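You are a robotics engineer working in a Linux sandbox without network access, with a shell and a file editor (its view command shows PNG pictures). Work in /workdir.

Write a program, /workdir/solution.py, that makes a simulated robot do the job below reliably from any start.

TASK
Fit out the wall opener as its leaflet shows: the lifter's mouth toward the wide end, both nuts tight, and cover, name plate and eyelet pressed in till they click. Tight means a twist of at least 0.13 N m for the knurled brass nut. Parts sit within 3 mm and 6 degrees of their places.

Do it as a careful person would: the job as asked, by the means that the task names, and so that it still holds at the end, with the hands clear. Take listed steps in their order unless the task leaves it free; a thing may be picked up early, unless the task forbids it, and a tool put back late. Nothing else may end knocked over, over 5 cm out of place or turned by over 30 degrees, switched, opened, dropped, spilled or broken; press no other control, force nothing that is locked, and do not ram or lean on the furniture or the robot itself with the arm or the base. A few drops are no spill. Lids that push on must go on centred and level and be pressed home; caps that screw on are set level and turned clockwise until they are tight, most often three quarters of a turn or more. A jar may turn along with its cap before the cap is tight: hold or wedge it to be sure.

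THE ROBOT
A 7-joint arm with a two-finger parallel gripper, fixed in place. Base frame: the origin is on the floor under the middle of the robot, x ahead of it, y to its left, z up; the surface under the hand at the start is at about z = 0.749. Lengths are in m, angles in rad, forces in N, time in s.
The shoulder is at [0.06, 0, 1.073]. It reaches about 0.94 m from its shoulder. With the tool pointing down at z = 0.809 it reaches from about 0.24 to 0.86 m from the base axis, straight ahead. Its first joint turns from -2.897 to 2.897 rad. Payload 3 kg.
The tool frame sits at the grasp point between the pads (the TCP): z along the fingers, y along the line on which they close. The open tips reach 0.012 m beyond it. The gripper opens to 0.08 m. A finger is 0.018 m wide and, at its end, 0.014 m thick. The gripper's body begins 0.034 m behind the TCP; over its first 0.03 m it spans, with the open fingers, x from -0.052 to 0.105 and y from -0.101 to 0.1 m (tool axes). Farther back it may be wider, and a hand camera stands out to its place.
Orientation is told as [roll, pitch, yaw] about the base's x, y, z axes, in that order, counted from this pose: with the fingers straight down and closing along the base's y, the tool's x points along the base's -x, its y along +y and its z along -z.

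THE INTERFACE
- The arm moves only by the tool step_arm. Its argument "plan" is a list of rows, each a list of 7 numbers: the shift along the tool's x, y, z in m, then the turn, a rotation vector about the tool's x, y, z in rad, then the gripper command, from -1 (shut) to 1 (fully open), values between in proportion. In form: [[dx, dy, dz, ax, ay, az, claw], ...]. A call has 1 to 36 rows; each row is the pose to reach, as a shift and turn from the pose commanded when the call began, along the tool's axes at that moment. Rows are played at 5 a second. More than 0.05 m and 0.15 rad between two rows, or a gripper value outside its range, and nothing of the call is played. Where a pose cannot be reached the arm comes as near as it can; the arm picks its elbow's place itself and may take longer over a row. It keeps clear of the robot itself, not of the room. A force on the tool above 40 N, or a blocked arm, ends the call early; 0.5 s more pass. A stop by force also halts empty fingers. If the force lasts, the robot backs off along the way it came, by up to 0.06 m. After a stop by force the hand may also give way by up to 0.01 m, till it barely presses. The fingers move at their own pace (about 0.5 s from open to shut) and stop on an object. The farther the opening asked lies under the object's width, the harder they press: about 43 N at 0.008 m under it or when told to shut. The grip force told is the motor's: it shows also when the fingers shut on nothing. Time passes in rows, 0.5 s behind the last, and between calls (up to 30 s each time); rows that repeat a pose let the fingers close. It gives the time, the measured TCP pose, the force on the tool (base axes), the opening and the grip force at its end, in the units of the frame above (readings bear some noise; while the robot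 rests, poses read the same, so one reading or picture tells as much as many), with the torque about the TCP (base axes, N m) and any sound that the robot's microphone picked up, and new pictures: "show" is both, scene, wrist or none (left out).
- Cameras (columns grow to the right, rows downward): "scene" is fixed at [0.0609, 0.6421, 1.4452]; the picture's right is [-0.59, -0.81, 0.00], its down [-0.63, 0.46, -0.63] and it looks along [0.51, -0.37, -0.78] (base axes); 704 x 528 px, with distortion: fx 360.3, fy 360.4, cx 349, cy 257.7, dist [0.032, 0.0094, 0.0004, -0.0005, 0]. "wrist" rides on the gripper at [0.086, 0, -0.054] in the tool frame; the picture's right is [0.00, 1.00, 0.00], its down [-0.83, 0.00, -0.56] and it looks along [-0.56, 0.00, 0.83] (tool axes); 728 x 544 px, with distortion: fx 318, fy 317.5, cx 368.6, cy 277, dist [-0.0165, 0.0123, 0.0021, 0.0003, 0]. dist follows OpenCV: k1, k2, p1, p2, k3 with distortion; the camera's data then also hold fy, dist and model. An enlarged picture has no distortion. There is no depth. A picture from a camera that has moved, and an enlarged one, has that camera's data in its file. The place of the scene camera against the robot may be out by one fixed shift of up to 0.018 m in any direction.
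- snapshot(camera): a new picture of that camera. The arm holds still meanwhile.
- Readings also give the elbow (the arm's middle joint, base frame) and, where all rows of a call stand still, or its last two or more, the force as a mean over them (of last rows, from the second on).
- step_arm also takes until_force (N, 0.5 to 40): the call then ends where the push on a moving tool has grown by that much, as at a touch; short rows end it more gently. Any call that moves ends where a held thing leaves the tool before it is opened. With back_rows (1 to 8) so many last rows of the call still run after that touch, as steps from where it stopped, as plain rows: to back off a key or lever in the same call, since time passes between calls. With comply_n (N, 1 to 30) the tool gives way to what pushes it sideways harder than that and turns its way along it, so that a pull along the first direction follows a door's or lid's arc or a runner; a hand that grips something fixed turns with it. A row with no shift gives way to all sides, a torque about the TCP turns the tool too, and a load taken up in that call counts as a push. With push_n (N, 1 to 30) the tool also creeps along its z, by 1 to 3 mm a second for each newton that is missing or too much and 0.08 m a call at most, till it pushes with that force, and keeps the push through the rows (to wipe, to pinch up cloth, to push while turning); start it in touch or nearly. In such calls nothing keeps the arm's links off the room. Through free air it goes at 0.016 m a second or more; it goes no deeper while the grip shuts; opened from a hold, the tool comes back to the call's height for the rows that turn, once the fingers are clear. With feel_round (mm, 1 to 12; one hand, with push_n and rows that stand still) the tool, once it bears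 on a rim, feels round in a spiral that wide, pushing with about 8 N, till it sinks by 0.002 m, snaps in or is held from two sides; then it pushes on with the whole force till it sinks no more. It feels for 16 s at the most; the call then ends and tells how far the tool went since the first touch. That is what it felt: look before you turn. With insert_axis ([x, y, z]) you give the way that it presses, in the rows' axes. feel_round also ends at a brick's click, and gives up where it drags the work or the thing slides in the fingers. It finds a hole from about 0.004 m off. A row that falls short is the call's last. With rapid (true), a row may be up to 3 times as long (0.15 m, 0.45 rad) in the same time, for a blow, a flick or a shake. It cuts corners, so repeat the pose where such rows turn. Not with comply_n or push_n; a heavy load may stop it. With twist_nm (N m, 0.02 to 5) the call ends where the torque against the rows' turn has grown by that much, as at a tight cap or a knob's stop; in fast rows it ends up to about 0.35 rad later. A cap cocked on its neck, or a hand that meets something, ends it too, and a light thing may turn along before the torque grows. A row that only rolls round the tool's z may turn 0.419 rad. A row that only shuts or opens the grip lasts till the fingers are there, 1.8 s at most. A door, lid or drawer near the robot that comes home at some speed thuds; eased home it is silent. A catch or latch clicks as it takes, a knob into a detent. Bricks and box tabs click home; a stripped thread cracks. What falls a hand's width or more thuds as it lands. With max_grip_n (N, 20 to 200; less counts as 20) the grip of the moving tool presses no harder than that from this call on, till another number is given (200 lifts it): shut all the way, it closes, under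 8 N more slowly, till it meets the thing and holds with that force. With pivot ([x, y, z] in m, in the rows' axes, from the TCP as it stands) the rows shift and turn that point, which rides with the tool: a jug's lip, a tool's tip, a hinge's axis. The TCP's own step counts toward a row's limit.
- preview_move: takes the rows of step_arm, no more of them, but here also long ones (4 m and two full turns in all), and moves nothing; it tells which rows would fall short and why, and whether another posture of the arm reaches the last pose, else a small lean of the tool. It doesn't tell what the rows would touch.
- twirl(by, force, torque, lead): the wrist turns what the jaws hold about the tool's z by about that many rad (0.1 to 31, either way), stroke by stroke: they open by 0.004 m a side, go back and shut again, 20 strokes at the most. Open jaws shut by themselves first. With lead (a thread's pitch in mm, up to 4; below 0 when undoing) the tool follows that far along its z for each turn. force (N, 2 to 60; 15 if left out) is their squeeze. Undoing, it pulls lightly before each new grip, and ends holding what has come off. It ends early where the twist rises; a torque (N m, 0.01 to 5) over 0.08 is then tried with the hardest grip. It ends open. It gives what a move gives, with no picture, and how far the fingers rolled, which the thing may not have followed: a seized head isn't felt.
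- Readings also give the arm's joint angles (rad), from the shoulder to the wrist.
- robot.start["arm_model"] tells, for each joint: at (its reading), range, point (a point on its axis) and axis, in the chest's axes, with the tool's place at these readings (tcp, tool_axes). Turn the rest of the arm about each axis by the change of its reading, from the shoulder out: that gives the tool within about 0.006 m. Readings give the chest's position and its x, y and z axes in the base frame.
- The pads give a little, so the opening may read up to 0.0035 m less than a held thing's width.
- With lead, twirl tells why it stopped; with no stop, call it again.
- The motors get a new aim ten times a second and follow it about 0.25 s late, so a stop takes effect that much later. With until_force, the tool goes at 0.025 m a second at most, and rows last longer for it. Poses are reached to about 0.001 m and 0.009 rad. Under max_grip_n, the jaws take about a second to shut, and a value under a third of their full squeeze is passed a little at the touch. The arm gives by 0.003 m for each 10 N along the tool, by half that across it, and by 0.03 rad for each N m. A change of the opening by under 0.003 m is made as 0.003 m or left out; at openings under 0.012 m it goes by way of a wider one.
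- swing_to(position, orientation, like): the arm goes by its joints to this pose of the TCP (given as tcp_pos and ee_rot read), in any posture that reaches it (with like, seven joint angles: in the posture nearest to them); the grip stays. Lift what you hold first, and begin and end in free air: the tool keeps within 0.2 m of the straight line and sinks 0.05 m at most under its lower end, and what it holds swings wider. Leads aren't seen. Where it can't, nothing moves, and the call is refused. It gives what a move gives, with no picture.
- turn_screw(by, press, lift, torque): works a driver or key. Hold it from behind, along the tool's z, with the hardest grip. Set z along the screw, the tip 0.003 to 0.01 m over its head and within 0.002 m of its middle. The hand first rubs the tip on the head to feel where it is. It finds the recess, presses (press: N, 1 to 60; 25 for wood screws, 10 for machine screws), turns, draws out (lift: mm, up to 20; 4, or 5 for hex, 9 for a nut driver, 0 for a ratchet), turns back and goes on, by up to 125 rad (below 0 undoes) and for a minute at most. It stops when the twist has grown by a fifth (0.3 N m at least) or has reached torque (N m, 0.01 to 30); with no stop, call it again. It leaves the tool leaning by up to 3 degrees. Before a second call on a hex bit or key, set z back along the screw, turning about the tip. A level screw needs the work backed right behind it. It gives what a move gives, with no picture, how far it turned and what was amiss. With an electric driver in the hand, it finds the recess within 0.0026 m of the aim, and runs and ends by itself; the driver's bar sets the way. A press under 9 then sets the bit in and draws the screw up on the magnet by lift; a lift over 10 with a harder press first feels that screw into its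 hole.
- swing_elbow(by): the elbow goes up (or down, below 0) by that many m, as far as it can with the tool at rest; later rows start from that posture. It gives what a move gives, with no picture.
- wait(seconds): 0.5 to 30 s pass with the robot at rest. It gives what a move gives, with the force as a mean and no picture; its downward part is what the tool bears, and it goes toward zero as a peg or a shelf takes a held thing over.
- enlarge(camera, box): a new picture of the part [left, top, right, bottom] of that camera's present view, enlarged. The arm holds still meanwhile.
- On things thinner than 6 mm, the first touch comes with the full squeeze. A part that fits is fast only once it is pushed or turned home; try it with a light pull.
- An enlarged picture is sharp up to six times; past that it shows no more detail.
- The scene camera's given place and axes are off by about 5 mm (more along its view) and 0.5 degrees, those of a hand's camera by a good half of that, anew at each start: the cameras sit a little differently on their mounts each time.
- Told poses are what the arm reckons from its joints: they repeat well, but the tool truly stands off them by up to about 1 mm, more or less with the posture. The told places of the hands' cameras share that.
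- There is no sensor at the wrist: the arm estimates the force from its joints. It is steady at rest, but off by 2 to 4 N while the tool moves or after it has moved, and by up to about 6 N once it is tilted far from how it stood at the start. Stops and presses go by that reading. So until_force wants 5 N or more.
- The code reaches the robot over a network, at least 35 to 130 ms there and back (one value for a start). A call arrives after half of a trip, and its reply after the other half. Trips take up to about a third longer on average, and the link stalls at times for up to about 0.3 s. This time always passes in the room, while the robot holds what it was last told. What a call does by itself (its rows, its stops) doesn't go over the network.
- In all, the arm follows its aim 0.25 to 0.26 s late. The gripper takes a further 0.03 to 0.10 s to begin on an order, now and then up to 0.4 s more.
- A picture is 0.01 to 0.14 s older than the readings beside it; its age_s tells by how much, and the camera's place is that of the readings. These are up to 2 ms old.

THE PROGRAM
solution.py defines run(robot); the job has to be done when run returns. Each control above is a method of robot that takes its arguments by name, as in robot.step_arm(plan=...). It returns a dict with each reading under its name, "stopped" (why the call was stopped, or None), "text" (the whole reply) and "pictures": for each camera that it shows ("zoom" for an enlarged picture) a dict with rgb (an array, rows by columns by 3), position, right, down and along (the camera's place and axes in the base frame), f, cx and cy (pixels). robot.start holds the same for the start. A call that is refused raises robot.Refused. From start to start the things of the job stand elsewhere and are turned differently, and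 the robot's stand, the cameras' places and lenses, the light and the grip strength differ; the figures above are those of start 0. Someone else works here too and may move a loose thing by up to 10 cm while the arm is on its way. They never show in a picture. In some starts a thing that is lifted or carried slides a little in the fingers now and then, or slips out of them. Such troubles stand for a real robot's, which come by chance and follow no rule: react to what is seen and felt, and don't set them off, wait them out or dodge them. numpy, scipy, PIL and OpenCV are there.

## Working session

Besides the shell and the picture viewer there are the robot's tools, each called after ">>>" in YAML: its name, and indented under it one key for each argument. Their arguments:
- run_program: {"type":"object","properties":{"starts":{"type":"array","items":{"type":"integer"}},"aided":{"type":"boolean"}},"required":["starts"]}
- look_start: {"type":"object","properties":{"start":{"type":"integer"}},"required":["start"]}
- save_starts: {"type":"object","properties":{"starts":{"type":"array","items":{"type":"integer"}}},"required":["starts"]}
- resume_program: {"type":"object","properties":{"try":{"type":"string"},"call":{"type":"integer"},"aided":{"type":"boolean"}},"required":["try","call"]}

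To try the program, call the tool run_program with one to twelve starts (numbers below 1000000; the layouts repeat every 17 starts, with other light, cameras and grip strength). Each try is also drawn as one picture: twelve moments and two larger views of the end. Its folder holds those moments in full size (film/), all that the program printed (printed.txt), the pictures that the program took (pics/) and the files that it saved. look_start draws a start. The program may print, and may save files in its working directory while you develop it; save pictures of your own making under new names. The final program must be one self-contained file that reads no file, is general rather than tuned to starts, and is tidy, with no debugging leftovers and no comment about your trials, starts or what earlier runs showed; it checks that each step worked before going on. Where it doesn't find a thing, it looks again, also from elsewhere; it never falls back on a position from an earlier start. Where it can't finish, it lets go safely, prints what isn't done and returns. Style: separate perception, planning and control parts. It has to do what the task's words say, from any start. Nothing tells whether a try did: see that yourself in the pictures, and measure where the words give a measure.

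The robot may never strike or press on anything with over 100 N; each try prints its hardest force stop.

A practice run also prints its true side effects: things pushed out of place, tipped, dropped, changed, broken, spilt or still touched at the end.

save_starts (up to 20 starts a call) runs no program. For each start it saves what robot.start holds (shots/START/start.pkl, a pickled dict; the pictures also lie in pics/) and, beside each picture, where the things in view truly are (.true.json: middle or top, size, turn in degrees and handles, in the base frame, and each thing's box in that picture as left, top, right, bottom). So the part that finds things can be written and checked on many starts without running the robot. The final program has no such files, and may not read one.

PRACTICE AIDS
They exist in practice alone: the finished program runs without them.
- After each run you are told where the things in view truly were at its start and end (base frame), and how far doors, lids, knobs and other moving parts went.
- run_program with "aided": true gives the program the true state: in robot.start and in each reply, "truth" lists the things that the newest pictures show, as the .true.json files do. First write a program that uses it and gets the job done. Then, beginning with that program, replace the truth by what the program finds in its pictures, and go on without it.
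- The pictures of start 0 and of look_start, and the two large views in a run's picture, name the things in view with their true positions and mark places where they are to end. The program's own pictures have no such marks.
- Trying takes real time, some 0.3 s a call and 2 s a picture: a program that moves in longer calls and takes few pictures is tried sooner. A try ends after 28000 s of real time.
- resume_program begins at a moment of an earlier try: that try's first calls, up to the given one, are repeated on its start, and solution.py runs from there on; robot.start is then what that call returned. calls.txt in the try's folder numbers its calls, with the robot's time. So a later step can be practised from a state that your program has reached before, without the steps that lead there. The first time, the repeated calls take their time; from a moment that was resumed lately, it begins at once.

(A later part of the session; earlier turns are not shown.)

View /workdir/tmp/o.png

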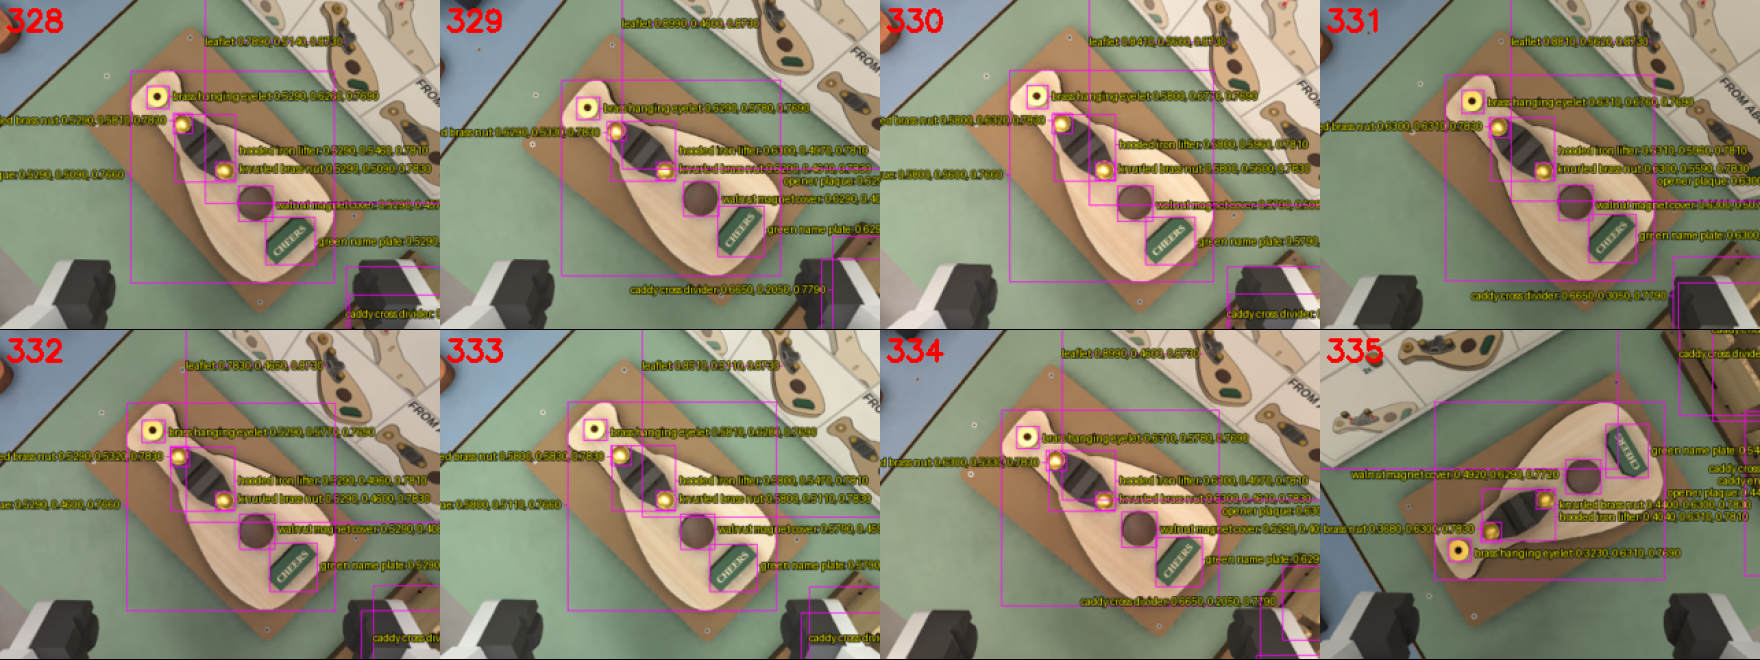

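View /workdir/runs/065_start331/film.png

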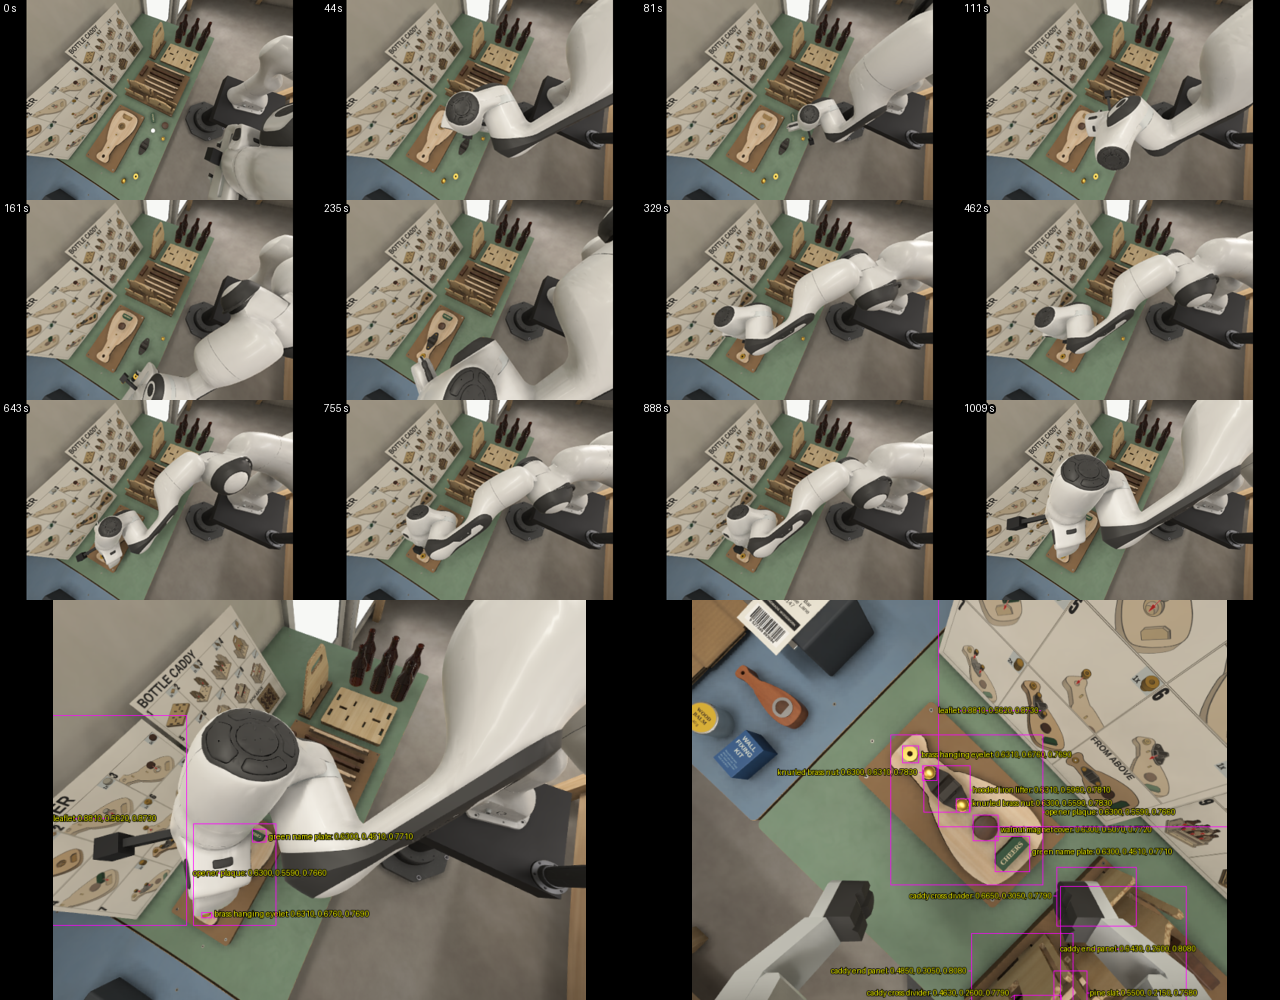

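```bash
cd /workdir && cat src/p_arm.py src/q_job.py
```

```text
# ======================================================================================
# Control
# ======================================================================================

class Setback(Exception):
    """A step did not work as planned, and may be tried again."""


class Arm:
    """Moves the hand through poses in the base frame and keeps its latest reading."""

    MOST_ROWS = 36

    def __init__(self, robot):
        self.robot = robot
        self.kinematics = Kinematics(robot.start)
        self.clicked = False
        self.note(robot.start)
        self.aim, self.opening = self.pose, self.gap

    def note(self, reading):
        roll, pitch, yaw = reading["ee_rot"]
        self.pose = pose_of(reading["tcp_pos"], yaw, pitch, roll)
        self.last_joint = reading["joint angles"][6]
        self.gap = reading["finger_gap"]
        self.clicked |= any(sound in str(reading.get("heard")) for sound in ("snap", "click"))
        self.stopped = reading.get("stopped") or ""

    def play(self, poses, openings=None, **options):
        """Go through the poses; tells whether the last one was reached without a stop."""
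        openings = openings or [self.opening] * len(poses)
        rows = list(zip(poses, np.clip(2 * np.array(openings) / FULL_OPENING - 1, -1, 1).tolist()))
        self.opening = openings[-1]
        for first in range(0, len(rows), self.MOST_ROWS):
            batch = rows[first:first + self.MOST_ROWS]
            origin = inverse(self.aim @ TOOL_IN_HAND)
            plan = [[*twist_of(origin @ pose @ TOOL_IN_HAND).tolist(), claw] for pose, claw in batch]
            try:
                reading = self.robot.step_arm(plan=plan, **options)
            except self.robot.Refused as refusal:
                raise Setback(f"a move was refused: {refusal}") from refusal
            self.note(reading)
            if any("out of reach" in key for key in reading) and distance(self.pose, batch[-1][0]) > 4 * MM:
                self.stopped = self.stopped or "out of reach"
            self.aim = self.pose if self.stopped else batch[-1][0]
            if self.stopped:
                return False
        return True

    def turn_to(self, goal):
        return self.kinematics.turn(self.pose, self.last_joint, goal)

    def move(self, goal, step=0.03):
        """Go straight to a pose through free air, making up for half of the arm's present miss."""
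        self.aim = self.aim @ twist_pose(twist_of(inverse(self.aim) @ self.pose) / 2)
        return self.play(path(self.aim, goal, self.turn_to(goal), step) + [goal])

    def rise(self, height, step=0.02, **options):
        """Go straight up, or down if the height is below zero."""
        start, goal = self.aim, raised(self.aim, height)
        reached = self.play(path(start, goal, 0.0, step) + [goal], **options)
        if not reached:
            self.aim = raised(start, self.pose[2, 3] - start[2, 3])
        return reached

    def push(self, depth, force):
        """Go down by the depth at most; tells whether something pushed back with this force."""
        return not self.rise(-depth, (2 if force < 20 else 1) * MM, until_force=force)

    def bear_down(self, poses, force, **options):
        """Go through the poses, rising or sinking so as to push straight down with this force."""
        down = -(self.aim @ TOOL_IN_HAND)[2, :3]
        self.play(poses, push_n=force, insert_axis=down.tolist(), **options)
        self.aim = self.pose

    def feel_round(self, force):
        """Bear down and feel round for a hole; tells whether one was felt."""
        self.bear_down([self.aim] * 3, force, feel_round=3)
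        return "sank" in self.stopped

    def turn_about(self, axis, angle, **options):
        """Turn clockwise about a nut's axis and sink with its thread; returns how far it turned."""
        start = self.aim
        angles = np.linspace(0, angle, int(angle / 0.14) + 2)[1:]
        self.play([raised(turned_about(axis, -turn, start), -NUT_PITCH * turn / (2 * np.pi))
                   for turn in angles], **options)
        return wrap(yaw_of(start) - yaw_of(self.aim))

    def regrip(self, goal, axis, squeeze):
        """Open, turn back about a nut's axis to the goal and shut again with this squeeze."""
        angle = wrap(yaw_of(goal) - yaw_of(self.aim))
        back = [turned_about(axis, -turn, goal) for turn in np.linspace(angle, 0, int(abs(angle) / 0.14) + 2)]
        return self.play([self.aim] + back + [goal] * 2, [STROKE_OPENING] * (len(back) + 1) + [0.0] * 2,
                         max_grip_n=squeeze)

    def relax(self):
        """Stop bearing down on what is under the hand."""
        if self.pose[2, 3] - self.aim[2, 3] > 1 * MM:
            self.rise(self.pose[2, 3] - self.aim[2, 3])

    def set_opening(self, opening):
        self.play([self.aim] * 2, [opening] * 2, max_grip_n=200)

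    def swing(self, goal):
        """Go by the joints to a pose in free air, ending with the elbow up."""
        posture = self.kinematics.posture(goal, swivel=True)
        if posture is None:
            return False
        try:
            self.note(self.robot.swing_to(
                position=goal[:3, 3].tolist(), like=posture.tolist(),
                orientation=Rotation.from_matrix(goal[:3, :3]).as_euler("xyz").tolist()))
        except self.robot.Refused:
            return False
        self.aim = self.pose if self.stopped else goal
        return not self.stopped


# ======================================================================================
# The job
# ======================================================================================

class Fitter:
    """Carries out the leaflet's steps.

    `kind`, `grip` and `held` tell what is in the fingers, how, and its pose in the hand's frame;
    `upset` are the kinds of parts that may no longer stand upright;
    `dragged` tells how the last part was dislodged."""

    STATIONS = [(0.2, -0.11), (0.0, -0.11), (-0.2, -0.11)]
    EYE_HEIGHT, SAFE_HEIGHT, HOVER = 0.38, 0.2, 0.04
    TOUCH, PRESSES = 7, (18, 32)
    NUT_SQUEEZE, NUT_TWIST = 35, 0.17
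    PLAIN, FAIR = 0.58, 0.44
    ATTEMPTS = 9

    def __init__(self, robot):
        self.arm = Arm(robot)
        self.eyes = Eyes(robot, self.arm)
        self.bench = Bench()
        self.kind = self.grip = self.held = None
        self.upset = set()
        self.dragged = False

    def planner(self, target=None):
        return Planner(self.arm.kinematics, self.bench.terrain(target))

    # ---- Looking around ----

    def travel(self, goal):
        """Take the empty hand to a pose over the top of everything."""
        arm, safe = self.arm, self.bench.table() + self.SAFE_HEIGHT
        if arm.pose[2, 3] < safe - 5 * MM:
            arm.move(raised(arm.pose, safe - arm.pose[2, 3]), 0.04)
        above = raised(goal, max(0.0, safe - goal[2, 3]))
        arrived = arm.swing(above) or arm.move(above)
        if not arrived or (goal[2, 3] < safe and not arm.move(goal, 0.04)):
            raise Setback("the arm did not get to its place")

    def look_from(self, point, pitch, winding):
        """Aim the camera at a point, with the hand turned by these degrees; tells whether it can."""
        kinematics = self.arm.kinematics
        hand = pose_of(yaw=kinematics.azimuth(pose_of(point)) + winding * DEG, pitch=pitch * DEG)
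        hand[:3, 3] = point - apply(hand @ self.eyes.mount, (0, 0, self.EYE_HEIGHT))
        if kinematics.slack(hand) < 0.03 or kinematics.posture(hand) is None:
            return False
        self.travel(hand)
        if self.arm.opening < FULL_OPENING - MM:
            self.arm.set_opening(FULL_OPENING)
        return True

    def overlook(self, point):
        """Put the camera high over a point; tells whether it can."""
        return any(self.look_from(point, pitch, winding)
                   for pitch in (34, 24, 12, 0) for winding in (0, 180, 90, -90))

    def stations(self, tried=0):
        """Points along the front of the jig to look down on, a little elsewhere at each further try."""
        aside = 0.02 * np.array([np.cos(2.4 * tried), np.sin(2.4 * tried)]) * (tried > 0)
        return [apply(self.bench.plaque, (*(station + aside), -PLAQUE_HEIGHT)) for station in self.STATIONS]

    def find_plaque(self, tried):
        """Find the plaque with the scene camera and, where that leaves doubt, by looking over the bench."""
        bench, ahead = self.bench, self.arm.kinematics.azimuth(self.arm.pose)
        guesses = [bench.guess_plaque(self.eyes.scene())]
        for bearing in sorted(np.arange(-70, 71, 35) * DEG, key=lambda bearing: abs(bearing - ahead)):
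            doubt = tried or max(score for score, _ in guesses) < 0.55
            with contextlib.suppress(Setback):
                if doubt and self.overlook(apply(pose_of(yaw=bearing), (0.6, 0, bench.table()))):
                    guesses.append(bench.guess_plaque(self.eyes.snapshot()))
        log('guess', [(round(float(a), 2), b[:3, 3].round(3).tolist(), round(yaw_of(b) / DEG)) for a, b in guesses])  #DEV
        _, bench.plaque = max(guesses[tried % 2:] or guesses, key=lambda guess: guess[0])
        self.survey(tried)

    def survey(self, tried):
        """Measure the plaque, the parts and all that stands near them, by three views from each station."""
        arm, bench, shots = self.arm, self.bench, []
        for station in self.stations(tried):
            if not self.eyes.is_calibrated and self.overlook(station):
                self.eyes.calibrate()
        for station in self.stations(tried):
            if self.overlook(station):
                centre = arm.aim
                shots.append([self.eyes.snapshot(bench.fitted())])
                for bearing in arm.kinematics.azimuth(centre) + np.array([135, -135]) * DEG:
                    arm.move(shifted(centre, 0.035 * np.array([np.cos(bearing), np.sin(bearing), 0])))
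                    shots[-1].append(self.eyes.snapshot(bench.fitted()))
        views = sum(shots, [])
        correction = bench.measure_plaque(views, inverse(self.eyes.mount)[:3, 3]) if views else None
        if correction is None:
            raise Setback("the plaque is not in sight")
        self.eyes.mount = self.eyes.mount @ correction
        for view in views:
            view.pose = view.pose @ correction
        middles = sorted(views[::3], key=lambda view: flat_distance(view.pose, bench.plaque))
        bench.note_standing(shots, [sighting for view in middles for sighting in bench.note_parts(view)])

    def lookouts(self, kind):
        """Points over which to look for a part: where it was last seen, and then all the stations."""
        known = [other for other in self.bench.loose if other.kind is kind]
        known.sort(key=lambda other: -other.score)
        return [other.pose[:3, 3] for other in known[:2]] + self.stations()

    def locate(self, seat):
        """Find a loose part for a seat; one that may have been upset is first studied from all sides."""
        searches, points = [self.find_standing, self.find_lying], self.lookouts(seat.kind)
        self.bench.doubtful = []
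        for search in searches[::-1] if seat.kind in self.upset else searches:
            found = search(seat, points)
            if found:
                return found
        if self.bench.doubtful and seat.kind in self.upset:
            self.dislodge(max(self.bench.doubtful, key=lambda sighting: sighting.score))
        raise Setback(f"no {seat.kind.name} can be made out")

    def find_standing(self, seat, points):
        """Look over the points for a part that plainly stands upright."""
        for _ in filter(self.overlook, points):
            for sighting in self.bench.note_parts(self.eyes.snapshot(self.bench.fitted())):
                found = sighting.kind is seat.kind and self.inspect(sighting, 5 * MM, self.PLAIN)
                if found:
                    return found
        return None

    def find_lying(self, seat, points):
        """Look over the points for a part that may lie in any way."""
        studied = []
        for point in filter(self.overlook, points):
            view = self.eyes.snapshot()
            self.bench.note_parts(view)
            for place in self.bench.suspects(view, seat.kind, point):
                if all(np.linalg.norm(place - other) > 10 * MM for other in studied):
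                    studied.append(place)
                    found = self.study(seat, place + seat.kind.middle)
                    if found:
                        return found
        return None

    def inspect(self, sighting, span, least):
        """Take a close look for a standing part within the span of where it was seen."""
        view = self.eyes.zoom(sighting.middle, sighting.kind.radius + span + 8 * MM, self.bench.fitted())
        return self.bench.confirm(view, sighting, span, least)

    def study(self, seat, middle):
        """Look at a point from above and from three sides for a part that may lie in any way."""
        views, radius = [], seat.kind.radius + 25 * MM
        if self.overlook(middle):
            views.append(self.eyes.zoom(middle, radius, self.bench.fitted()))
        for side in (120, 0, -120):
            if any(self.look_from(middle, pitch, side + turn)
                   for pitch, turn in itertools.product((-4, 6, 16), (0, -25, 25, -50, 50, -70, 70))):
                views.append(self.eyes.zoom(middle, radius, self.bench.fitted()))
        return self.bench.identify(views, seat, middle, self.FAIR) if len(views) > 2 else None

    # ---- Taking and carrying ----

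    def take(self, seat):
        """Grip the part for a seat; returns its transfer and whether that ends at the seat."""
        bench, kind = self.bench, seat.kind
        sighting = self.locate(seat)
        if sighting.tumbled:
            transfer = self.planner(sighting).righting(kind, bench.plaque, sighting.pose)
            if transfer.place is None:
                self.dislodge(sighting)
                raise Setback(f"the tumbled {kind.name} cannot be reached")
            log('PLAN right', seat.name, transfer.grip, round(transfer.cost, 1), 'lean', round(np.arcsin(-transfer.pick[2, 0]) / DEG), round(np.arcsin(-transfer.place[2, 0]) / DEG), 'tilt', round(tilt_of(sighting.pose) / DEG), round(tilt_of(transfer.place @ inverse(transfer.pick) @ sighting.pose) / DEG))  #DEV
            self.hover_over(transfer.pick, transfer.grip.opening)
            self.grasp(sighting, transfer.grip, transfer.pick)
            return transfer, False
        for _ in range(3):
            transfer, direct = self.planner(sighting).next_transfer(seat, bench.plaque, sighting.pose)
            if transfer.grip is None:
                self.dislodge(sighting)
                raise Setback(f"the {kind.name} cannot be reached")
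            log('PLAN', seat.name, direct, transfer.grip, round(transfer.cost, 1), 'lean', round(np.arcsin(-transfer.pick[2, 0]) / DEG))  #DEV
            self.hover_over(transfer.pick, transfer.grip.opening)
< truncated lines 299-309 >
... sighting.kind
        depth = np.ptp(apply(sighting.pose, kind.corners)[:, 2]) + 3 * MM
        arm.move(raised(pick, depth), 0.01)
        if arm.push(depth, 9) and arm.pose[2, 3] > pick[2, 3] + 2.5 * MM:
            raise Setback(f"the fingers met something beside the {kind.name}")
        arm.relax()
        arm.set_opening(0.0)
        if abs(arm.gap - grip.width + 1.5 * MM) > (7 if sighting.tumbled else 3.5) * MM:
            arm.set_opening(grip.opening)
            raise Setback(f"the fingers did not close on the {kind.name}")
        self.kind, self.grip = kind, replace(grip, width=min(grip.width, arm.gap + 2 * MM))
        self.held = inverse(raised(pick, arm.pose[2, 3] - pick[2, 3])) @ sighting.pose
        self.bench.forget(sighting)

    def dislodge(self, sighting):
        """Move a part that cannot be gripped as it lies toward free ground with the shut fingers:
        by turns they drag on its top and push it from behind."""
        arm, bench, kind = self.arm, self.bench, sighting.kind
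        corners = apply(sighting.pose, kind.corners)
        top = np.r_[sighting.middle[:2], corners[:, 2].max() + 1 * MM]
        shift = self.planner(sighting).way_out(kind, bench.plaque, top)
        log('PRINT dislodge', kind.name, top.round(3), shift.round(3), self.dragged)  #DEV
        bench.forget(sighting)
        bench.note_left(kind, shifted(sighting.pose, shift))
        planner, self.dragged = self.planner(), not self.dragged
        if self.dragged:
            brink = top + 0.6 * kind.inner_radius * unit(shift)
            self.hover_over(planner.fingertips_at(top, brink, shift=shift), 0.0)
            if arm.push(self.HOVER + top[2] - bench.table(), 6):
                arm.bear_down(path(arm.aim, shifted(arm.aim, shift), 0.0, 2.5 * MM), 5)
        else:
            back = -unit(shift) * (((top - corners) @ unit(shift)).max() + 18 * MM)
            self.hover_over(planner.fingertips_at(np.r_[(top + back)[:2], top[2] + 15 * MM]), 0.0)
            poses = planner.skim(arm.aim, shift - back)
            if not arm.push(arm.aim[2, 3] - poses[0][2, 3], 6):
                arm.play(poses, until_force=15)

    def check_hold(self):
        if self.arm.gap < self.grip.width - 6 * MM:
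            self.bench.note_left(self.kind, self.arm.pose @ self.held)
            self.held = None
            raise Setback(f"the {self.kind.name} slipped out of the fingers")

    def held_height(self):
        """How high the held part's underside is over the plaque's top."""
        return self.bench.height(self.arm.pose @ self.held)

    def carry(self, goal):
        """Lift the held part as little as will do and take it to the hand pose `goal`."""
        arm = self.arm
        load = apply(self.held, np.vstack([solid.points for solid in self.kind.shape.solids]))
        route = self.planner().route(arm.aim, goal, arm.turn_to(goal), self.grip.width, load)
        up, down = path(arm.aim, route[0], 0.0, 0.015), path(route[-1], goal, 0.0, 0.015)
        arrived = arm.play(up + route + down + [goal])
        self.check_hold()
        if not arrived:
            raise Setback(f"the arm was stopped while it carried the {self.kind.name}")

    def let_go(self, opening):
        self.arm.relax()
        self.arm.set_opening(opening)
        self.held = None
        self.arm.rise(self.HOVER)

    def set_down(self, drop):
        """Lower the held part by `drop` at most, till it stands, and leave it there."""
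        self.arm.push(drop, 6)
        self.check_hold()
        self.bench.note_left(self.kind, self.arm.pose @ self.held)
        self.let_go(self.grip.opening)

    def park(self, place):
        """Stand the held part on the bench at the hand pose `place`."""
        self.carry(raised(place, 12 * MM))
        self.set_down(14 * MM)

    def free_hand(self):
        """Put down whatever is held, on a free spot if one can be reached, and lift the hand clear."""
        arm, plaque = self.arm, self.bench.plaque
        with contextlib.suppress(Setback):
            if self.held is not None:
                place = self.planner().parking(self.kind, plaque, arm.pose, self.held, self.grip.opening)
                if place is not None:
                    self.park(place)
        with contextlib.suppress(Setback):
            if self.held is not None:
                self.set_down(self.held_height() + PLAQUE_HEIGHT + 2 * MM)
            self.let_go(arm.gap + 7 * MM if arm.opening < arm.gap - 2 * MM else arm.opening)

    # ---- Seating ----

    def line_up(self, seat):
        """Bring the held part to hover over its seat, by pictures that show both."""
        arm, bench, kind = self.arm, self.bench, seat.kind
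        hover = max(seat.mouth, 0) + Planner.HEADROOM
        for _ in range(5):
            part = arm.pose @ self.held
            radius = max(55 * MM, kind.radius + 15 * MM)
            view = self.eyes.zoom(apply(part, (0, 0, -6 * MM)), radius, bench.fitted())
            part, support = find_held(view, kind, arm.pose, part)
            if support < 0.45 or not bench.follow_plaque(view, (kind.shape, part)):
                raise Setback(f"the {kind.name} and its seat cannot be made out")
            self.held = inverse(arm.pose) @ part
            goal = seat.pose(bench.plaque, hover)
            spins = np.array([0, -8, 8, -20, 20, -40, 40]) * DEG
            yaws = yaw_of(part) + spins if kind.is_round else [yaw_of(goal)]
            goals = [pose_of(goal[:3, 3], yaw) @ inverse(self.held) for yaw in yaws]
            miss = twist_of(inverse(goals[0]) @ arm.pose)
            near = np.linalg.norm(miss[:3]) < 3.5 * MM and np.abs(miss[3:]).max() < 3 * DEG
            planner = None if near else self.planner()
            goal = next((goal for goal in goals
                         if near or planner.allows(raised(goal, seat.mouth - hover), self.grip.width)), None)
            if goal is None:
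                raise Setback(f"the {kind.name} has slid too far in the fingers")
            arm.move(goal, 0.01)
            self.check_hold()
            if near:
                return
        raise Setback(f"the {kind.name} does not stay put in the fingers")

    def enter(self, seat):
        """Lower the held part into its seat, feeling round for the way in where it meets the rim."""
        arm, kind = self.arm, seat.kind
        end = seat.mouth if kind is MAGNET else seat.home - 4 * MM
        inside = seat.mouth + {MAGNET: 2, NUT: 0.5}.get(kind, -2.5) * MM
        for _ in range(3):
            self.line_up(seat)
            arm.push(self.held_height() - end, self.TOUCH)
            log('depth', round(self.held_height() * 1e3, 1), int(arm.clicked))  #DEV
            at_rim = -3 * MM < self.held_height() - seat.mouth < 2.5 * MM
            felt = at_rim and not arm.clicked and kind is not MAGNET and arm.feel_round(9)
            log('felt', felt, round(self.held_height() * 1e3, 1), int(arm.clicked)) if at_rim else 0  #DEV
            self.check_hold()
            if felt or arm.clicked or self.held_height() < inside:
                return
            arm.rise(max(seat.mouth, 0) + Planner.HEADROOM - self.held_height(), 0.01)
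            self.check_hold()
        raise Setback(f"the {seat.name} did not go into its seat")

    def press(self):
        """Press down, harder each time, till a click has been heard."""
        for force in self.PRESSES:
            if not self.arm.clicked:
                self.arm.push(22 * MM, force)
                log('pressed', force, round(self.arm.pose[2, 3] * 1e3, 1), int(self.arm.clicked))  #DEV

    def place(self, seat):
        """Fetch a seat's part, by way of a new grip where that is needed, and put it in."""
        arm = self.arm
        arm.clicked = False
        for _ in range(5):
            transfer, direct = self.take(seat)
            if direct:
                break
            self.park(transfer.place)
        else:
            raise Setback(f"no grip was found that can seat the {seat.name}")
        hover = max(seat.mouth, 0) + Planner.HEADROOM
        self.carry(raised(transfer.place, hover - self.bench.height(transfer.place @ self.held)))
        self.enter(seat)
        if seat.clicks:
            self.press()
        elif seat.kind is LIFTER:
            arm.push(max(0.0, self.held_height()) + 6 * MM, 12)
        elif seat.kind is NUT:
            axis = pose_of((arm.aim @ self.held)[:3, 3])
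            arm.turn_about(axis, self.planner().free_turn(arm.aim, axis))
        self.let_go(STROKE_OPENING if seat.kind is NUT else self.grip.opening)

    # ---- Checking and finishing ----

    def examine(self, seat):
        """The pose of the part in the seat under the hand, or None if the seat is empty."""
        bench, kind = self.bench, seat.kind
        middle = seat.pose(bench.plaque, seat.home + kind.height / 2)[:3, 3]
        view = self.eyes.zoom(middle, max(60 * MM, kind.radius + 25 * MM), bench.fitted())
        if not bench.follow_plaque(view, (kind.shape, seat.pose(bench.plaque, seat.home))):
            raise Setback("the plaque is not where it was")
        return bench.find_at(view, seat)

    def hover_over(self, hand, opening):
        """Take the empty hand to hover over a planned pose."""
        if hand is None:
            raise Setback("the hand cannot get there")
        self.travel(raised(hand, self.HOVER))
        self.arm.set_opening(opening)

    def poke(self, seat):
        """Press the part in a seat down with the tips of the shut fingers."""
        arm = self.arm
        self.hover_over(self.planner().fingertips_on(seat, self.bench.plaque), 0.0)
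        arm.push(self.HOVER + 4 * MM, self.TOUCH)
        if seat.clicks:
            self.press()
        else:
            arm.feel_round(9)
        arm.rise(self.HOVER)
        arm.set_opening(2 * seat.kind.inner_radius + 20 * MM)

    def run_down(self, axis, stroke, height):
        """Turn a nut down from a height over its home; tells whether it was then felt to be tight.

        The fingers squeeze so that they slip on the knurl at about twice the twist asked for.
        The arm's sense of twist is noisy, so it has to stop several strokes; and as such a
        stop jerks the nut back a little, plain strokes come last."""
        arm = self.arm

        def turn(height, **options):
            start = raised(stroke.start, max(height, 0.0))
            if not arm.regrip(start, axis, self.NUT_SQUEEZE) or arm.gap < 15 * MM:
                raise Setback("the fingers lost the nut")
            arm.turn_about(axis, stroke.angle, **options)

        for level in np.arange(height, -NUT_PITCH, -NUT_PITCH * stroke.angle / (2 * np.pi)):
            turn(level)
        stops, felt = [], False
        while not felt and len(stops) * stroke.angle < 4 * np.pi:
            turn(0.0, twist_nm=self.NUT_TWIST)
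            stops.append("torque" in arm.stopped)
            log('test', int(stops[-1]))  #DEV
            felt = sum(stops[-3:]) == 3 or sum(stops) == 5
        turn(0.0)
        turn(0.0)
        return felt

    def tighten(self, seat):
        """Take hold of the nut on a stud and turn it till it is tight: till that is felt or,
        if the nut was seen to be down already, till the fingers have slipped on it for three turns."""
        arm, bench = self.arm, self.bench
        planned = seat.pose(bench.plaque, seat.home)
        stroke = self.planner().best_stroke(planned)
        self.hover_over(stroke and stroke.start, STROKE_OPENING)
        nut = self.examine(seat)
        if nut is None:
            raise Setback(f"the {seat.name} is not on its stud")
        axis = seat.pose(bench.plaque, seat.home)
        start = axis @ inverse(planned) @ stroke.start
        left = np.clip(bench.height(nut) - seat.home, 0, 7 * MM)
        arm.move(raised(start, left + 16 * MM), 0.01)
        if arm.push(16 * MM, 9):
            raise Setback(f"the fingers met something beside the {seat.name}")
        felt = self.run_down(axis, replace(stroke, start=start), left)
        self.let_go(STROKE_OPENING)
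        if not felt and left > 1.5 * NUT_PITCH:
            raise Setback(f"the {seat.name} was not felt to come tight")

    def take_out(self, seat, part):
        """Lift out a part that lies in its seat upside down, and leave it on the bench to be turned over."""
        planner, kind = self.planner(), seat.kind
        transfer = planner.transfer(kind, planner.holder(kind, part), planner.seater(seat, self.bench.plaque))
        self.hover_over(transfer.pick, transfer.grip and transfer.grip.opening)
        self.grasp(Sighting(kind, part), transfer.grip, transfer.pick)
        self.free_hand()
        self.bench.tops[kind] = -UP

    def fit(self, seat, tried):
        """One attempt at a step of the leaflet, going on from what earlier attempts have left."""
        arm, bench, part = self.arm, self.bench, None
        if tried % 3 == 2:
            self.survey(tried)
        if tried:
            self.upset.add(seat.kind)
            self.hover_over(self.planner().fingertips_on(seat, bench.plaque), FULL_OPENING)
            part = self.examine(seat)
        if part is None or (tried > 2 and not bench.is_inside(seat, part)):
            self.place(seat)
            part = self.examine(seat)
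        if seat.clicks and arm.clicked:
            return
        if part is None:
            raise Setback(f"the {seat.name} is not in its seat")
        if seat.kind is NUT:
            self.tighten(seat)
        elif seat.clicks or not bench.is_home(seat, part):
            self.poke(seat)
        else:
            return
        part = self.examine(seat)
        if seat.clicks and arm.clicked:
            return
        if part is None or not bench.is_home(seat, part):
            raise Setback(f"the {seat.name} is not all the way home")
        if seat.clicks:
            if tried and not seat.kind.shows_top:
                self.take_out(seat, part)
            raise Setback(f"the {seat.name} did not click")

    def persist(self, step, *arguments):
        """Try a step till it works, freeing the hand after each setback; tells whether it did."""
        for tried in range(self.ATTEMPTS):
            try:
                step(*arguments, tried)
                return True
            except (Setback, self.arm.robot.Refused, ValueError, cv2.error) as setback:
                print(f"Setback: {setback}.")
                self.free_hand()
        return False


def run(robot):
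    fitter = Fitter(robot)
    if fitter.persist(fitter.find_plaque):
        for seat in LEAFLET:
            if not fitter.persist(fitter.fit, seat):
                break
            fitter.bench.seated.append(seat)
    with contextlib.suppress(Setback):
        fitter.overlook(fitter.bench.plaque[:3, 3])
        fitter.eyes.snapshot()  #DEV
    left = [seat.name for seat in LEAFLET if seat not in fitter.bench.seated]
    print(f"Not done: {', '.join(left)}." if left else "The wall opener is fitted out.")
```

```bash
cd /workdir && cat tmp/spy.py; cat build.sh; cat final.sh; awk '{d=$2-p; p=$2; printf "%s:%s(%.1f) ", $1,substr($4,1,4),d} END{print ""}' runs/065_start331/calls.txt | fold -w 200
```

```text
import pickle, builtins, time as _time
_LOG=open('log.txt','w')
def log(*a): builtins.print(*a,file=_LOG,flush=True)
_DATA=open('stream.pkl','wb')
def _put(x): pickle.dump(x,_DATA); _DATA.flush()
def keep(tag,**k): _put(('kept',tag,k))
def print(*a): log('PRINT',*a); builtins.print(*a)
_KNOWN={'stopped','text','clock','tcp_pos','ee_rot','contact_force','mean force','ft_torque','finger_gap','grip_force','joint angles','elbow','chest position','chest axes','pictures','truth',"joints allow a turn about the tool's z of"}
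class Spy:
    def __init__(s,robot):
        s._r=robot; s.start=robot.start; s.Refused=robot.Refused; s.n=0; s.last={k:v for k,v in robot.start.items() if k!='pictures'}; s.data=[]; s.truth=robot.start.get('truth')
    def __getattr__(s,name):
        f=getattr(s._r,name)
        def call(**k):
            try: o=f(**k)
            except s._r.Refused as e: log('   REFUSED',name,e); raise
            s.n+=1
            if o.get('truth'): s.truth=o['truth']
            if name in('snapshot','enlarge'):
                p=dict(list(o['pictures'].values())[0]); p['rgb']=cv2.imencode('.png',p['rgb'])[1]
                _put(('pic',dict(n=s.n,cam=k['camera'],pic=p,o=s.last,truth=o.get('truth')))); s.data.append(0); log('   #%d'%s.n,name,k.get('camera'),k.get('box',''),'pic',len(s.data)-1)
            elif 'tcp_pos' in o:
                s.last={k:v for k,v in o.items() if k!='pictures'}
                log('   #%d'%s.n,name[:5],len(k.get('plan',[])),{a:b for a,b in k.items() if a not in('plan','position','orientation','like')} or '',o['clock'],o['tcp_pos'],np.round(np.array(o['ee_rot'])/DEG,1),'F',np.round(o.get('mean force',o['contact_force']),1),'Tz',o['ft_torque'][2],o['finger_gap'],o['grip_force'],np.round(o['joint angles'],1) if name!='step_arm' or len(k['plan'])>7 else '',(o['stopped'] or '')[:90],{a:str(b)[:60] for a,b in o.items() if a not in _KNOWN and not a.startswith('stopped')} or '')
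            return o
        return call
_run=run
def run(robot):
    global SPY
    SPY=Spy(robot); t=_time.process_time(); _put(('start',robot.start)); import resource
    try: _run(SPY)
    finally: log('cpu',round(_time.process_time()-t),'MB',resource.getrusage(0).ru_maxrss>>10)
#!/bin/bash
cd /workdir
cat src/[a-y]_*.py tmp/spy.py "$@" > solution.py
python -m py_compile solution.py && python -m pyflakes solution.py 2>/dev/null | head
#!/bin/bash
cd /workdir
python - <<'PY'
import glob,re
doc=open('tmp/docstring.txt').read()
body=''.join(open(f).read() for f in sorted(glob.glob('src/[a-y]_*.py')))
body=''.join(l for l in body.splitlines(True) if '#DEV' not in l)
body=re.sub(r'\n+(# =+\n# )',r'\n\n\n\1',body)
body=re.sub(r'\n{4,}','\n\n\n',body)
body=re.sub(r'([^\n=])\n\n?(?=(def|class|@)[^\n]*\n)',lambda m:m.group(0) if m.string[m.string.rfind('\n',0,m.start()+1)+1]=='@' else m.group(1)+'\n\n\n',body)
open('solution.py','w').write(doc+body.rstrip('\n')+'\n')
PY
python -m py_compile solution.py && awk 'length>110 {print FILENAME": "FNR": "length}' solution.py; wc solution.py; md5sum solution.py
1:snap(0.1) 2:swin(9.0) 3:enla(0.1) 4:swin(1.1) 5:snap(0.1) 6:step(1.2) 7:snap(0.1) 8:step(1.1) 9:snap(0.1) 10:swin(1.8) 11:snap(0.0) 12:step(1.2) 13:snap(0.1) 14:step(1.2) 15:snap(0.0) 16:swin(2.4) 1
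7:snap(0.0) 18:step(1.4) 19:snap(0.1) 20:step(1.2) 21:snap(0.0) 22:swin(15.3) 23:snap(0.0) 24:enla(2.4) 25:swin(4.5) 26:step(1.5) 27:step(1.6) 28:enla(0.1) 29:step(1.4) 30:step(2.2) 31:step(1.2) 32:st
ep(4.1) 33:enla(0.1) 34:step(1.1) 35:step(2.4) 36:step(1.1) 37:step(1.4) 38:enla(0.1) 39:step(1.4) 40:swin(2.3) 41:step(1.5) 42:snap(0.1) 43:enla(1.9) 44:swin(3.8) 45:step(1.5) 46:step(1.2) 47:enla(0.
0) 48:step(1.5) 49:step(2.8) 50:step(1.7) 51:step(4.8) 52:enla(0.0) 53:step(1.2) 54:step(3.2) 55:step(1.1) 56:step(1.4) 57:enla(0.1) 58:step(1.5) 59:swin(3.0) 60:step(1.1) 61:snap(0.1) 62:enla(1.8) 63
:swin(9.0) 64:step(1.5) 65:step(1.4) 66:enla(0.1) 67:step(1.7) 68:step(2.6) 69:step(1.1) 70:step(4.2) 71:enla(0.1) 72:step(1.1) 73:step(2.9) 74:step(5.7) 75:step(1.9) 76:step(1.0) 77:step(1.4) 78:enla
(0.0) 79:step(1.5) 80:swin(2.9) 81:step(1.2) 82:snap(0.1) 83:enla(1.2) 84:swin(8.7) 85:step(1.6) 86:step(1.2) 87:enla(0.0) 88:step(1.6) 89:step(2.7) 90:step(1.2) 91:step(4.5) 92:enla(0.1) 93:step(1.1)
 94:step(3.1) 95:step(2.0) 96:step(4.7) 97:step(1.2) 98:step(1.3) 99:enla(0.1) 100:step(1.7) 101:swin(2.7) 102:step(1.2) 103:snap(0.0) 104:enla(1.0) 105:swin(8.6) 106:step(1.6) 107:step(1.1) 108:enla(
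0.1) 109:step(6.6) 110:swin(2.2) 111:step(1.6) 112:step(0.9) 113:enla(0.1) 114:step(1.6) 115:step(3.6) 116:step(1.2) 117:step(4.4) 118:enla(0.0) 119:step(1.2) 120:step(3.8) 121:step(1.6) 122:step(0.9)
 123:step(1.0) 124:step(1.4) 125:enla(0.0) 126:step(1.6) 127:swin(3.7) 128:step(1.2) 129:snap(0.1) 130:enla(0.2) 131:swin(8.5) 132:step(1.6) 133:step(1.2) 134:enla(0.0) 135:step(1.3) 136:step(3.1) 137
:step(1.1) 138:step(5.0) 139:enla(0.1) 140:step(1.1) 141:step(2.6) 142:step(2.9) 143:step(2.5) 144:step(1.0) 145:step(1.4) 146:enla(0.0) 147:step(2.4) 148:swin(1.9) 149:step(1.4) 150:step(1.0) 151:enl
a(0.0) 152:step(1.4) 153:step(2.5) 154:step(1.8) 155:step(2.0) 156:step(3.6) 157:step(1.9) 158:step(3.6) 159:step(1.9) 160:step(3.6) 161:step(2.0) 162:step(3.6) 163:step(1.9) 164:step(3.4) 165:step(2.
7) 166:step(3.8) 167:step(2.0) 168:step(4.7) 169:step(2.1) 170:step(4.0) 171:step(2.0) 172:step(3.5) 173:step(2.0) 174:step(3.6) 175:step(2.0) 176:step(3.5) 177:step(2.0) 178:step(3.5) 179:step(2.0) 1
80:step(3.6) 181:step(1.9) 182:step(3.6) 183:step(2.0) 184:step(3.6) 185:step(1.9) 186:step(3.4) 187:step(2.0) 188:step(3.5) 189:step(2.0) 190:step(3.5) 191:step(2.0) 192:step(3.4) 193:step(1.9) 194:s
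tep(3.6) 195:step(2.0) 196:step(4.0) 197:step(2.0) 198:step(3.5) 199:step(2.0) 200:step(3.6) 201:step(1.9) 202:step(3.4) 203:step(2.0) 204:step(3.5) 205:step(2.0) 206:step(3.4) 207:step(1.9) 208:step(
3.4) 209:step(2.0) 210:step(3.5) 211:step(2.0) 212:step(3.8) 213:step(2.0) 214:step(3.6) 215:step(1.9) 216:step(4.0) 217:step(2.0) 218:step(3.6) 219:step(1.9) 220:step(3.4) 221:step(2.0) 222:step(3.5)
 223:step(2.0) 224:step(3.6) 225:step(2.0) 226:step(3.5) 227:step(2.0) 228:step(3.4) 229:step(1.9) 230:step(3.4) 231:step(2.0) 232:step(3.5) 233:step(2.0) 234:step(3.6) 235:step(2.0) 236:step(3.5) 237
:step(2.0) 238:step(3.6) 239:step(1.9) 240:step(3.4) 241:step(2.0) 242:step(3.7) 243:step(1.9) 244:step(3.4) 245:step(2.0) 246:step(3.5) 247:step(2.0) 248:step(3.8) 249:step(2.0) 250:step(3.5) 251:ste
p(2.2) 252:step(3.8) 253:step(2.0) 254:step(3.5) 255:step(2.0) 256:step(3.4) 257:step(1.9) 258:step(3.4) 259:step(2.0) 260:step(3.5) 261:step(2.0) 262:step(3.6) 263:step(2.0) 264:step(3.5) 265:step(1.
6) 266:step(2.7) 267:step(0.9) 268:step(1.6) 269:step(1.7) 270:step(2.8) 271:step(2.0) 272:step(3.5) 273:step(2.1) 274:step(1.1) 275:step(1.4) 276:enla(0.0) 277:step(1.7) 278:swin(2.0) 279:step(1.4) 2
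80:snap(0.1) 281:enla(0.2) 282:swin(11.8) 283:step(1.6) 284:step(1.3) 285:enla(0.1) 286:step(1.5) 287:step(3.0) 288:step(1.2) 289:step(6.7) 290:enla(0.1) 291:step(1.2) 292:step(2.3) 293:step(8.3) 294:
step(2.0) 295:step(1.2) 296:step(1.4) 297:enla(0.2) 298:step(2.7) 299:swin(2.5) 300:step(1.4) 301:step(0.9) 302:enla(0.1) 303:step(1.3) 304:step(2.6) 305:step(1.7) 306:step(2.3) 307:step(3.8) 308:step
(2.2) 309:step(3.7) 310:step(2.2) 311:step(3.8) 312:step(2.1) 313:step(3.4) 314:step(2.2) 315:step(3.8) 316:step(2.2) 317:step(3.6) 318:step(2.2) 319:step(3.7) 320:step(2.2) 321:step(3.8) 322:step(2.1
) 323:step(3.8) 324:step(2.2) 325:step(3.7) 326:step(2.3) 327:step(3.8) 328:step(2.2) 329:step(3.7) 330:step(2.2) 331:step(3.6) 332:step(2.1) 333:step(3.6) 334:step(2.4) 335:step(3.7) 336:step(2.2) 33
7:step(3.8) 338:step(2.2) 339:step(3.7) 340:step(2.2) 341:step(3.7) 342:step(2.2) 343:step(3.6) 344:step(2.2) 345:step(3.7) 346:step(2.2) 347:step(3.8) 348:step(2.2) 349:step(3.7) 350:step(2.2) 351:st
ep(3.7) 352:step(2.2) 353:step(3.6) 354:step(2.2) 355:step(3.7) 356:step(2.2) 357:step(3.8) 358:step(2.3) 359:step(3.9) 360:step(2.2) 361:step(3.8) 362:step(2.1) 363:step(3.8) 364:step(2.2) 365:step(3
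.7) 366:step(2.2) 367:step(3.8) 368:step(2.1) 369:step(4.6) 370:step(2.1) 371:step(4.4) 372:step(2.1) 373:step(4.2) 374:step(2.3) 375:step(3.8) 376:step(2.1) 377:step(4.0) 378:step(2.4) 379:step(4.2) 
380:step(2.1) 381:step(4.2) 382:step(2.2) 383:step(4.2) 384:step(2.2) 385:step(4.1) 386:step(2.4) 387:step(4.0) 388:step(2.2) 389:step(4.2) 390:step(2.1) 391:step(4.0) 392:step(2.2) 393:step(4.9) 394:
step(2.3) 395:step(4.6) 396:step(2.2) 397:step(4.3) 398:step(2.1) 399:step(3.7) 400:step(2.0) 401:step(2.8) 402:step(2.2) 403:step(4.3) 404:step(1.9) 405:step(3.6) 406:step(2.3) 407:step(3.9) 408:step
(2.0) 409:step(3.0) 410:step(0.8) 411:step(2.5) 412:step(2.1) 413:step(3.8) 414:step(2.2) 415:step(1.1) 416:step(1.4) 417:enla(0.1) 418:step(1.5) 419:swin(5.4) 420:step(1.2) 
```

```bash
cd /workdir && ls runs/065_start331/pics | head -200 | tr '\n' ' '; ls runs/054*; grep -n -i -E "stopp|force" runs/054*/log.txt | head -20
```

```text
000_scene.json 000_scene.png 000_wrist.json 000_wrist.png 001_scene.json 001_scene.png 004_zoom.json 004_zoom.png 006_wrist.json 006_wrist.png 008_wrist.json 008_wrist.png 010_wrist.json 010_wrist.png 013_wrist.json 013_wrist.png 015_wrist.json 015_wrist.png 017_wrist.json 017_wrist.png 019_wrist.json 019_wrist.png 022_wrist.json 022_wrist.png 024_wrist.json 024_wrist.png 027_wrist.json 027_wrist.png 028_zoom.json 028_zoom.png 033_zoom.json 033_zoom.png 040_zoom.json 040_zoom.png 046_zoom.json 046_zoom.png 051_wrist.json 051_wrist.png 052_zoom.json 052_zoom.png 057_zoom.json 057_zoom.png 064_zoom.json 064_zoom.png 070_zoom.json 070_zoom.png 075_wrist.json 075_wrist.png 076_zoom.json 076_zoom.png 081_zoom.json 081_zoom.png 087_zoom.json 087_zoom.png 096_zoom.json 096_zoom.png 101_wrist.json 101_wrist.png 102_zoom.json 102_zoom.png 107_zoom.json 107_zoom.png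 113_zoom.json 113_zoom.png 122_zoom.json 122_zoom.png 126_wrist.json 126_wrist.png 127_zoom.json 127_zoom.png 132_zoom.json 132_zoom.png 138_zoom.json 138_zoom.png 144_zoom.json 144_zoom.png 151_zoom.json 151_zoom.png 156_wrist.json 156_wrist.png 157_zoom.json 157_zoom.png 162_zoom.json 162_zoom.png 167_zoom.json 167_zoom.png 175_zoom.json 175_zoom.png 181_zoom.json 181_zoom.png 320_zoom.json 320_zoom.png 324_wrist.json 324_wrist.png 325_zoom.json 325_zoom.png 329_zoom.json 329_zoom.png 335_zoom.json 335_zoom.png 342_zoom.json 342_zoom.png 347_zoom.json 347_zoom.png 470_zoom.json 470_zoom.png calls.txt
film
film.png
pics
printed.txt
solution.pygrep: runs/054*/log.txt: No such file or directory
```

```bash
cd /workdir && ./build.sh && md5sum solution.py
```

```text
75d52f9a37fd579de5a18c8cb19f62db  solution.py
```

>>> run_program:
  starts: [331]
  aided: true

```text
start 331: the program ran to its end; ended at 1458 s after 614 calls; force stops 0; side effects: none; picture: runs/066_start331/film.png
truly, at the start (base frame, m): pot magnet middle [0.459, 0.448, 0.745], turned -115.0 degrees; hooded iron lifter middle [0.465, 0.544, 0.752], turned -92.0 degrees; walnut magnet cover middle [0.408, 0.389, 0.748], turned -162.0 degrees; green name plate middle [0.496, 0.381, 0.747], turned -145.0 degrees; brass hanging eyelet middle [0.433, 0.681, 0.748], turned 23.0 degrees; knurled brass nut middle [0.478, 0.725, 0.748], turned -24.0 degrees; knurled brass nut middle [0.387, 0.461, 0.748], turned 47.0 degrees; caddy end panel middle [0.485, 0.305, 0.808], turned 0.0 degrees; caddy cross divider middle [0.463, 0.26, 0.779], turned 0.0 degrees
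truly, at the end (base frame, m): hooded iron lifter middle [0.631, 0.596, 0.781], turned -90.0 degrees; walnut magnet cover middle [0.63, 0.507, 0.772], turned -168.0 degrees; green name plate middle [0.63, 0.451, 0.771], turned -91.0 degrees; brass hanging eyelet middle [0.63, 0.676, 0.769], turned 75.0 degrees; knurled brass nut middle [0.63, 0.559, 0.783], turned -10.0 degrees; knurled brass nut middle [0.63, 0.631, 0.783], turned 138.0 degrees; opener plaque middle [0.63, 0.559, 0.766], turned -90.0 degrees; caddy end panel middle [0.485, 0.305, 0.808], turned 0.0 degrees; caddy cross divider middle [0.665, 0.305, 0.779], turned 0.0 degrees; leaflet middle [0.881, 0.562, 0.873], turned -92.0 degrees; caddy end panel middle [0.643, 0.26, 0.808], turned 0.0 degrees; caddy cross divider middle [0.463, 0.26, 0.779], turned 0.0 degrees; pine slat middle [0.55, 0.215, 0.758], turned -90.0 degrees
truly, parts that move: brown carton right bottom flap turns from 90 (shut) to 0 (open) degrees: -0 at the start, -0 to -0 on the way, -0 at the end; brown carton right wall turns from 90 (shut) to 0 (open) degrees: 2 at the start, 2 to 2 on the way, 2 at the end; brown carton right top flap turns from 90 (shut) to 0 (open) degrees: -0 at the start, -0 to -0 on the way, -0 at the end; brown carton back bottom flap turns from 90 (shut) to 0 (open) degrees: 0 at the start, 0 to 0 on the way, 0 at the end
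Setback: the nut slipped out of the fingers.
Setback: the nut slipped out of the fingers.
Setback: the nut slipped out of the fingers.
Setback: the nut slipped out of the fingers.
Setback: the nut has slid too far in the fingers.
The wall opener is fitted out.
```

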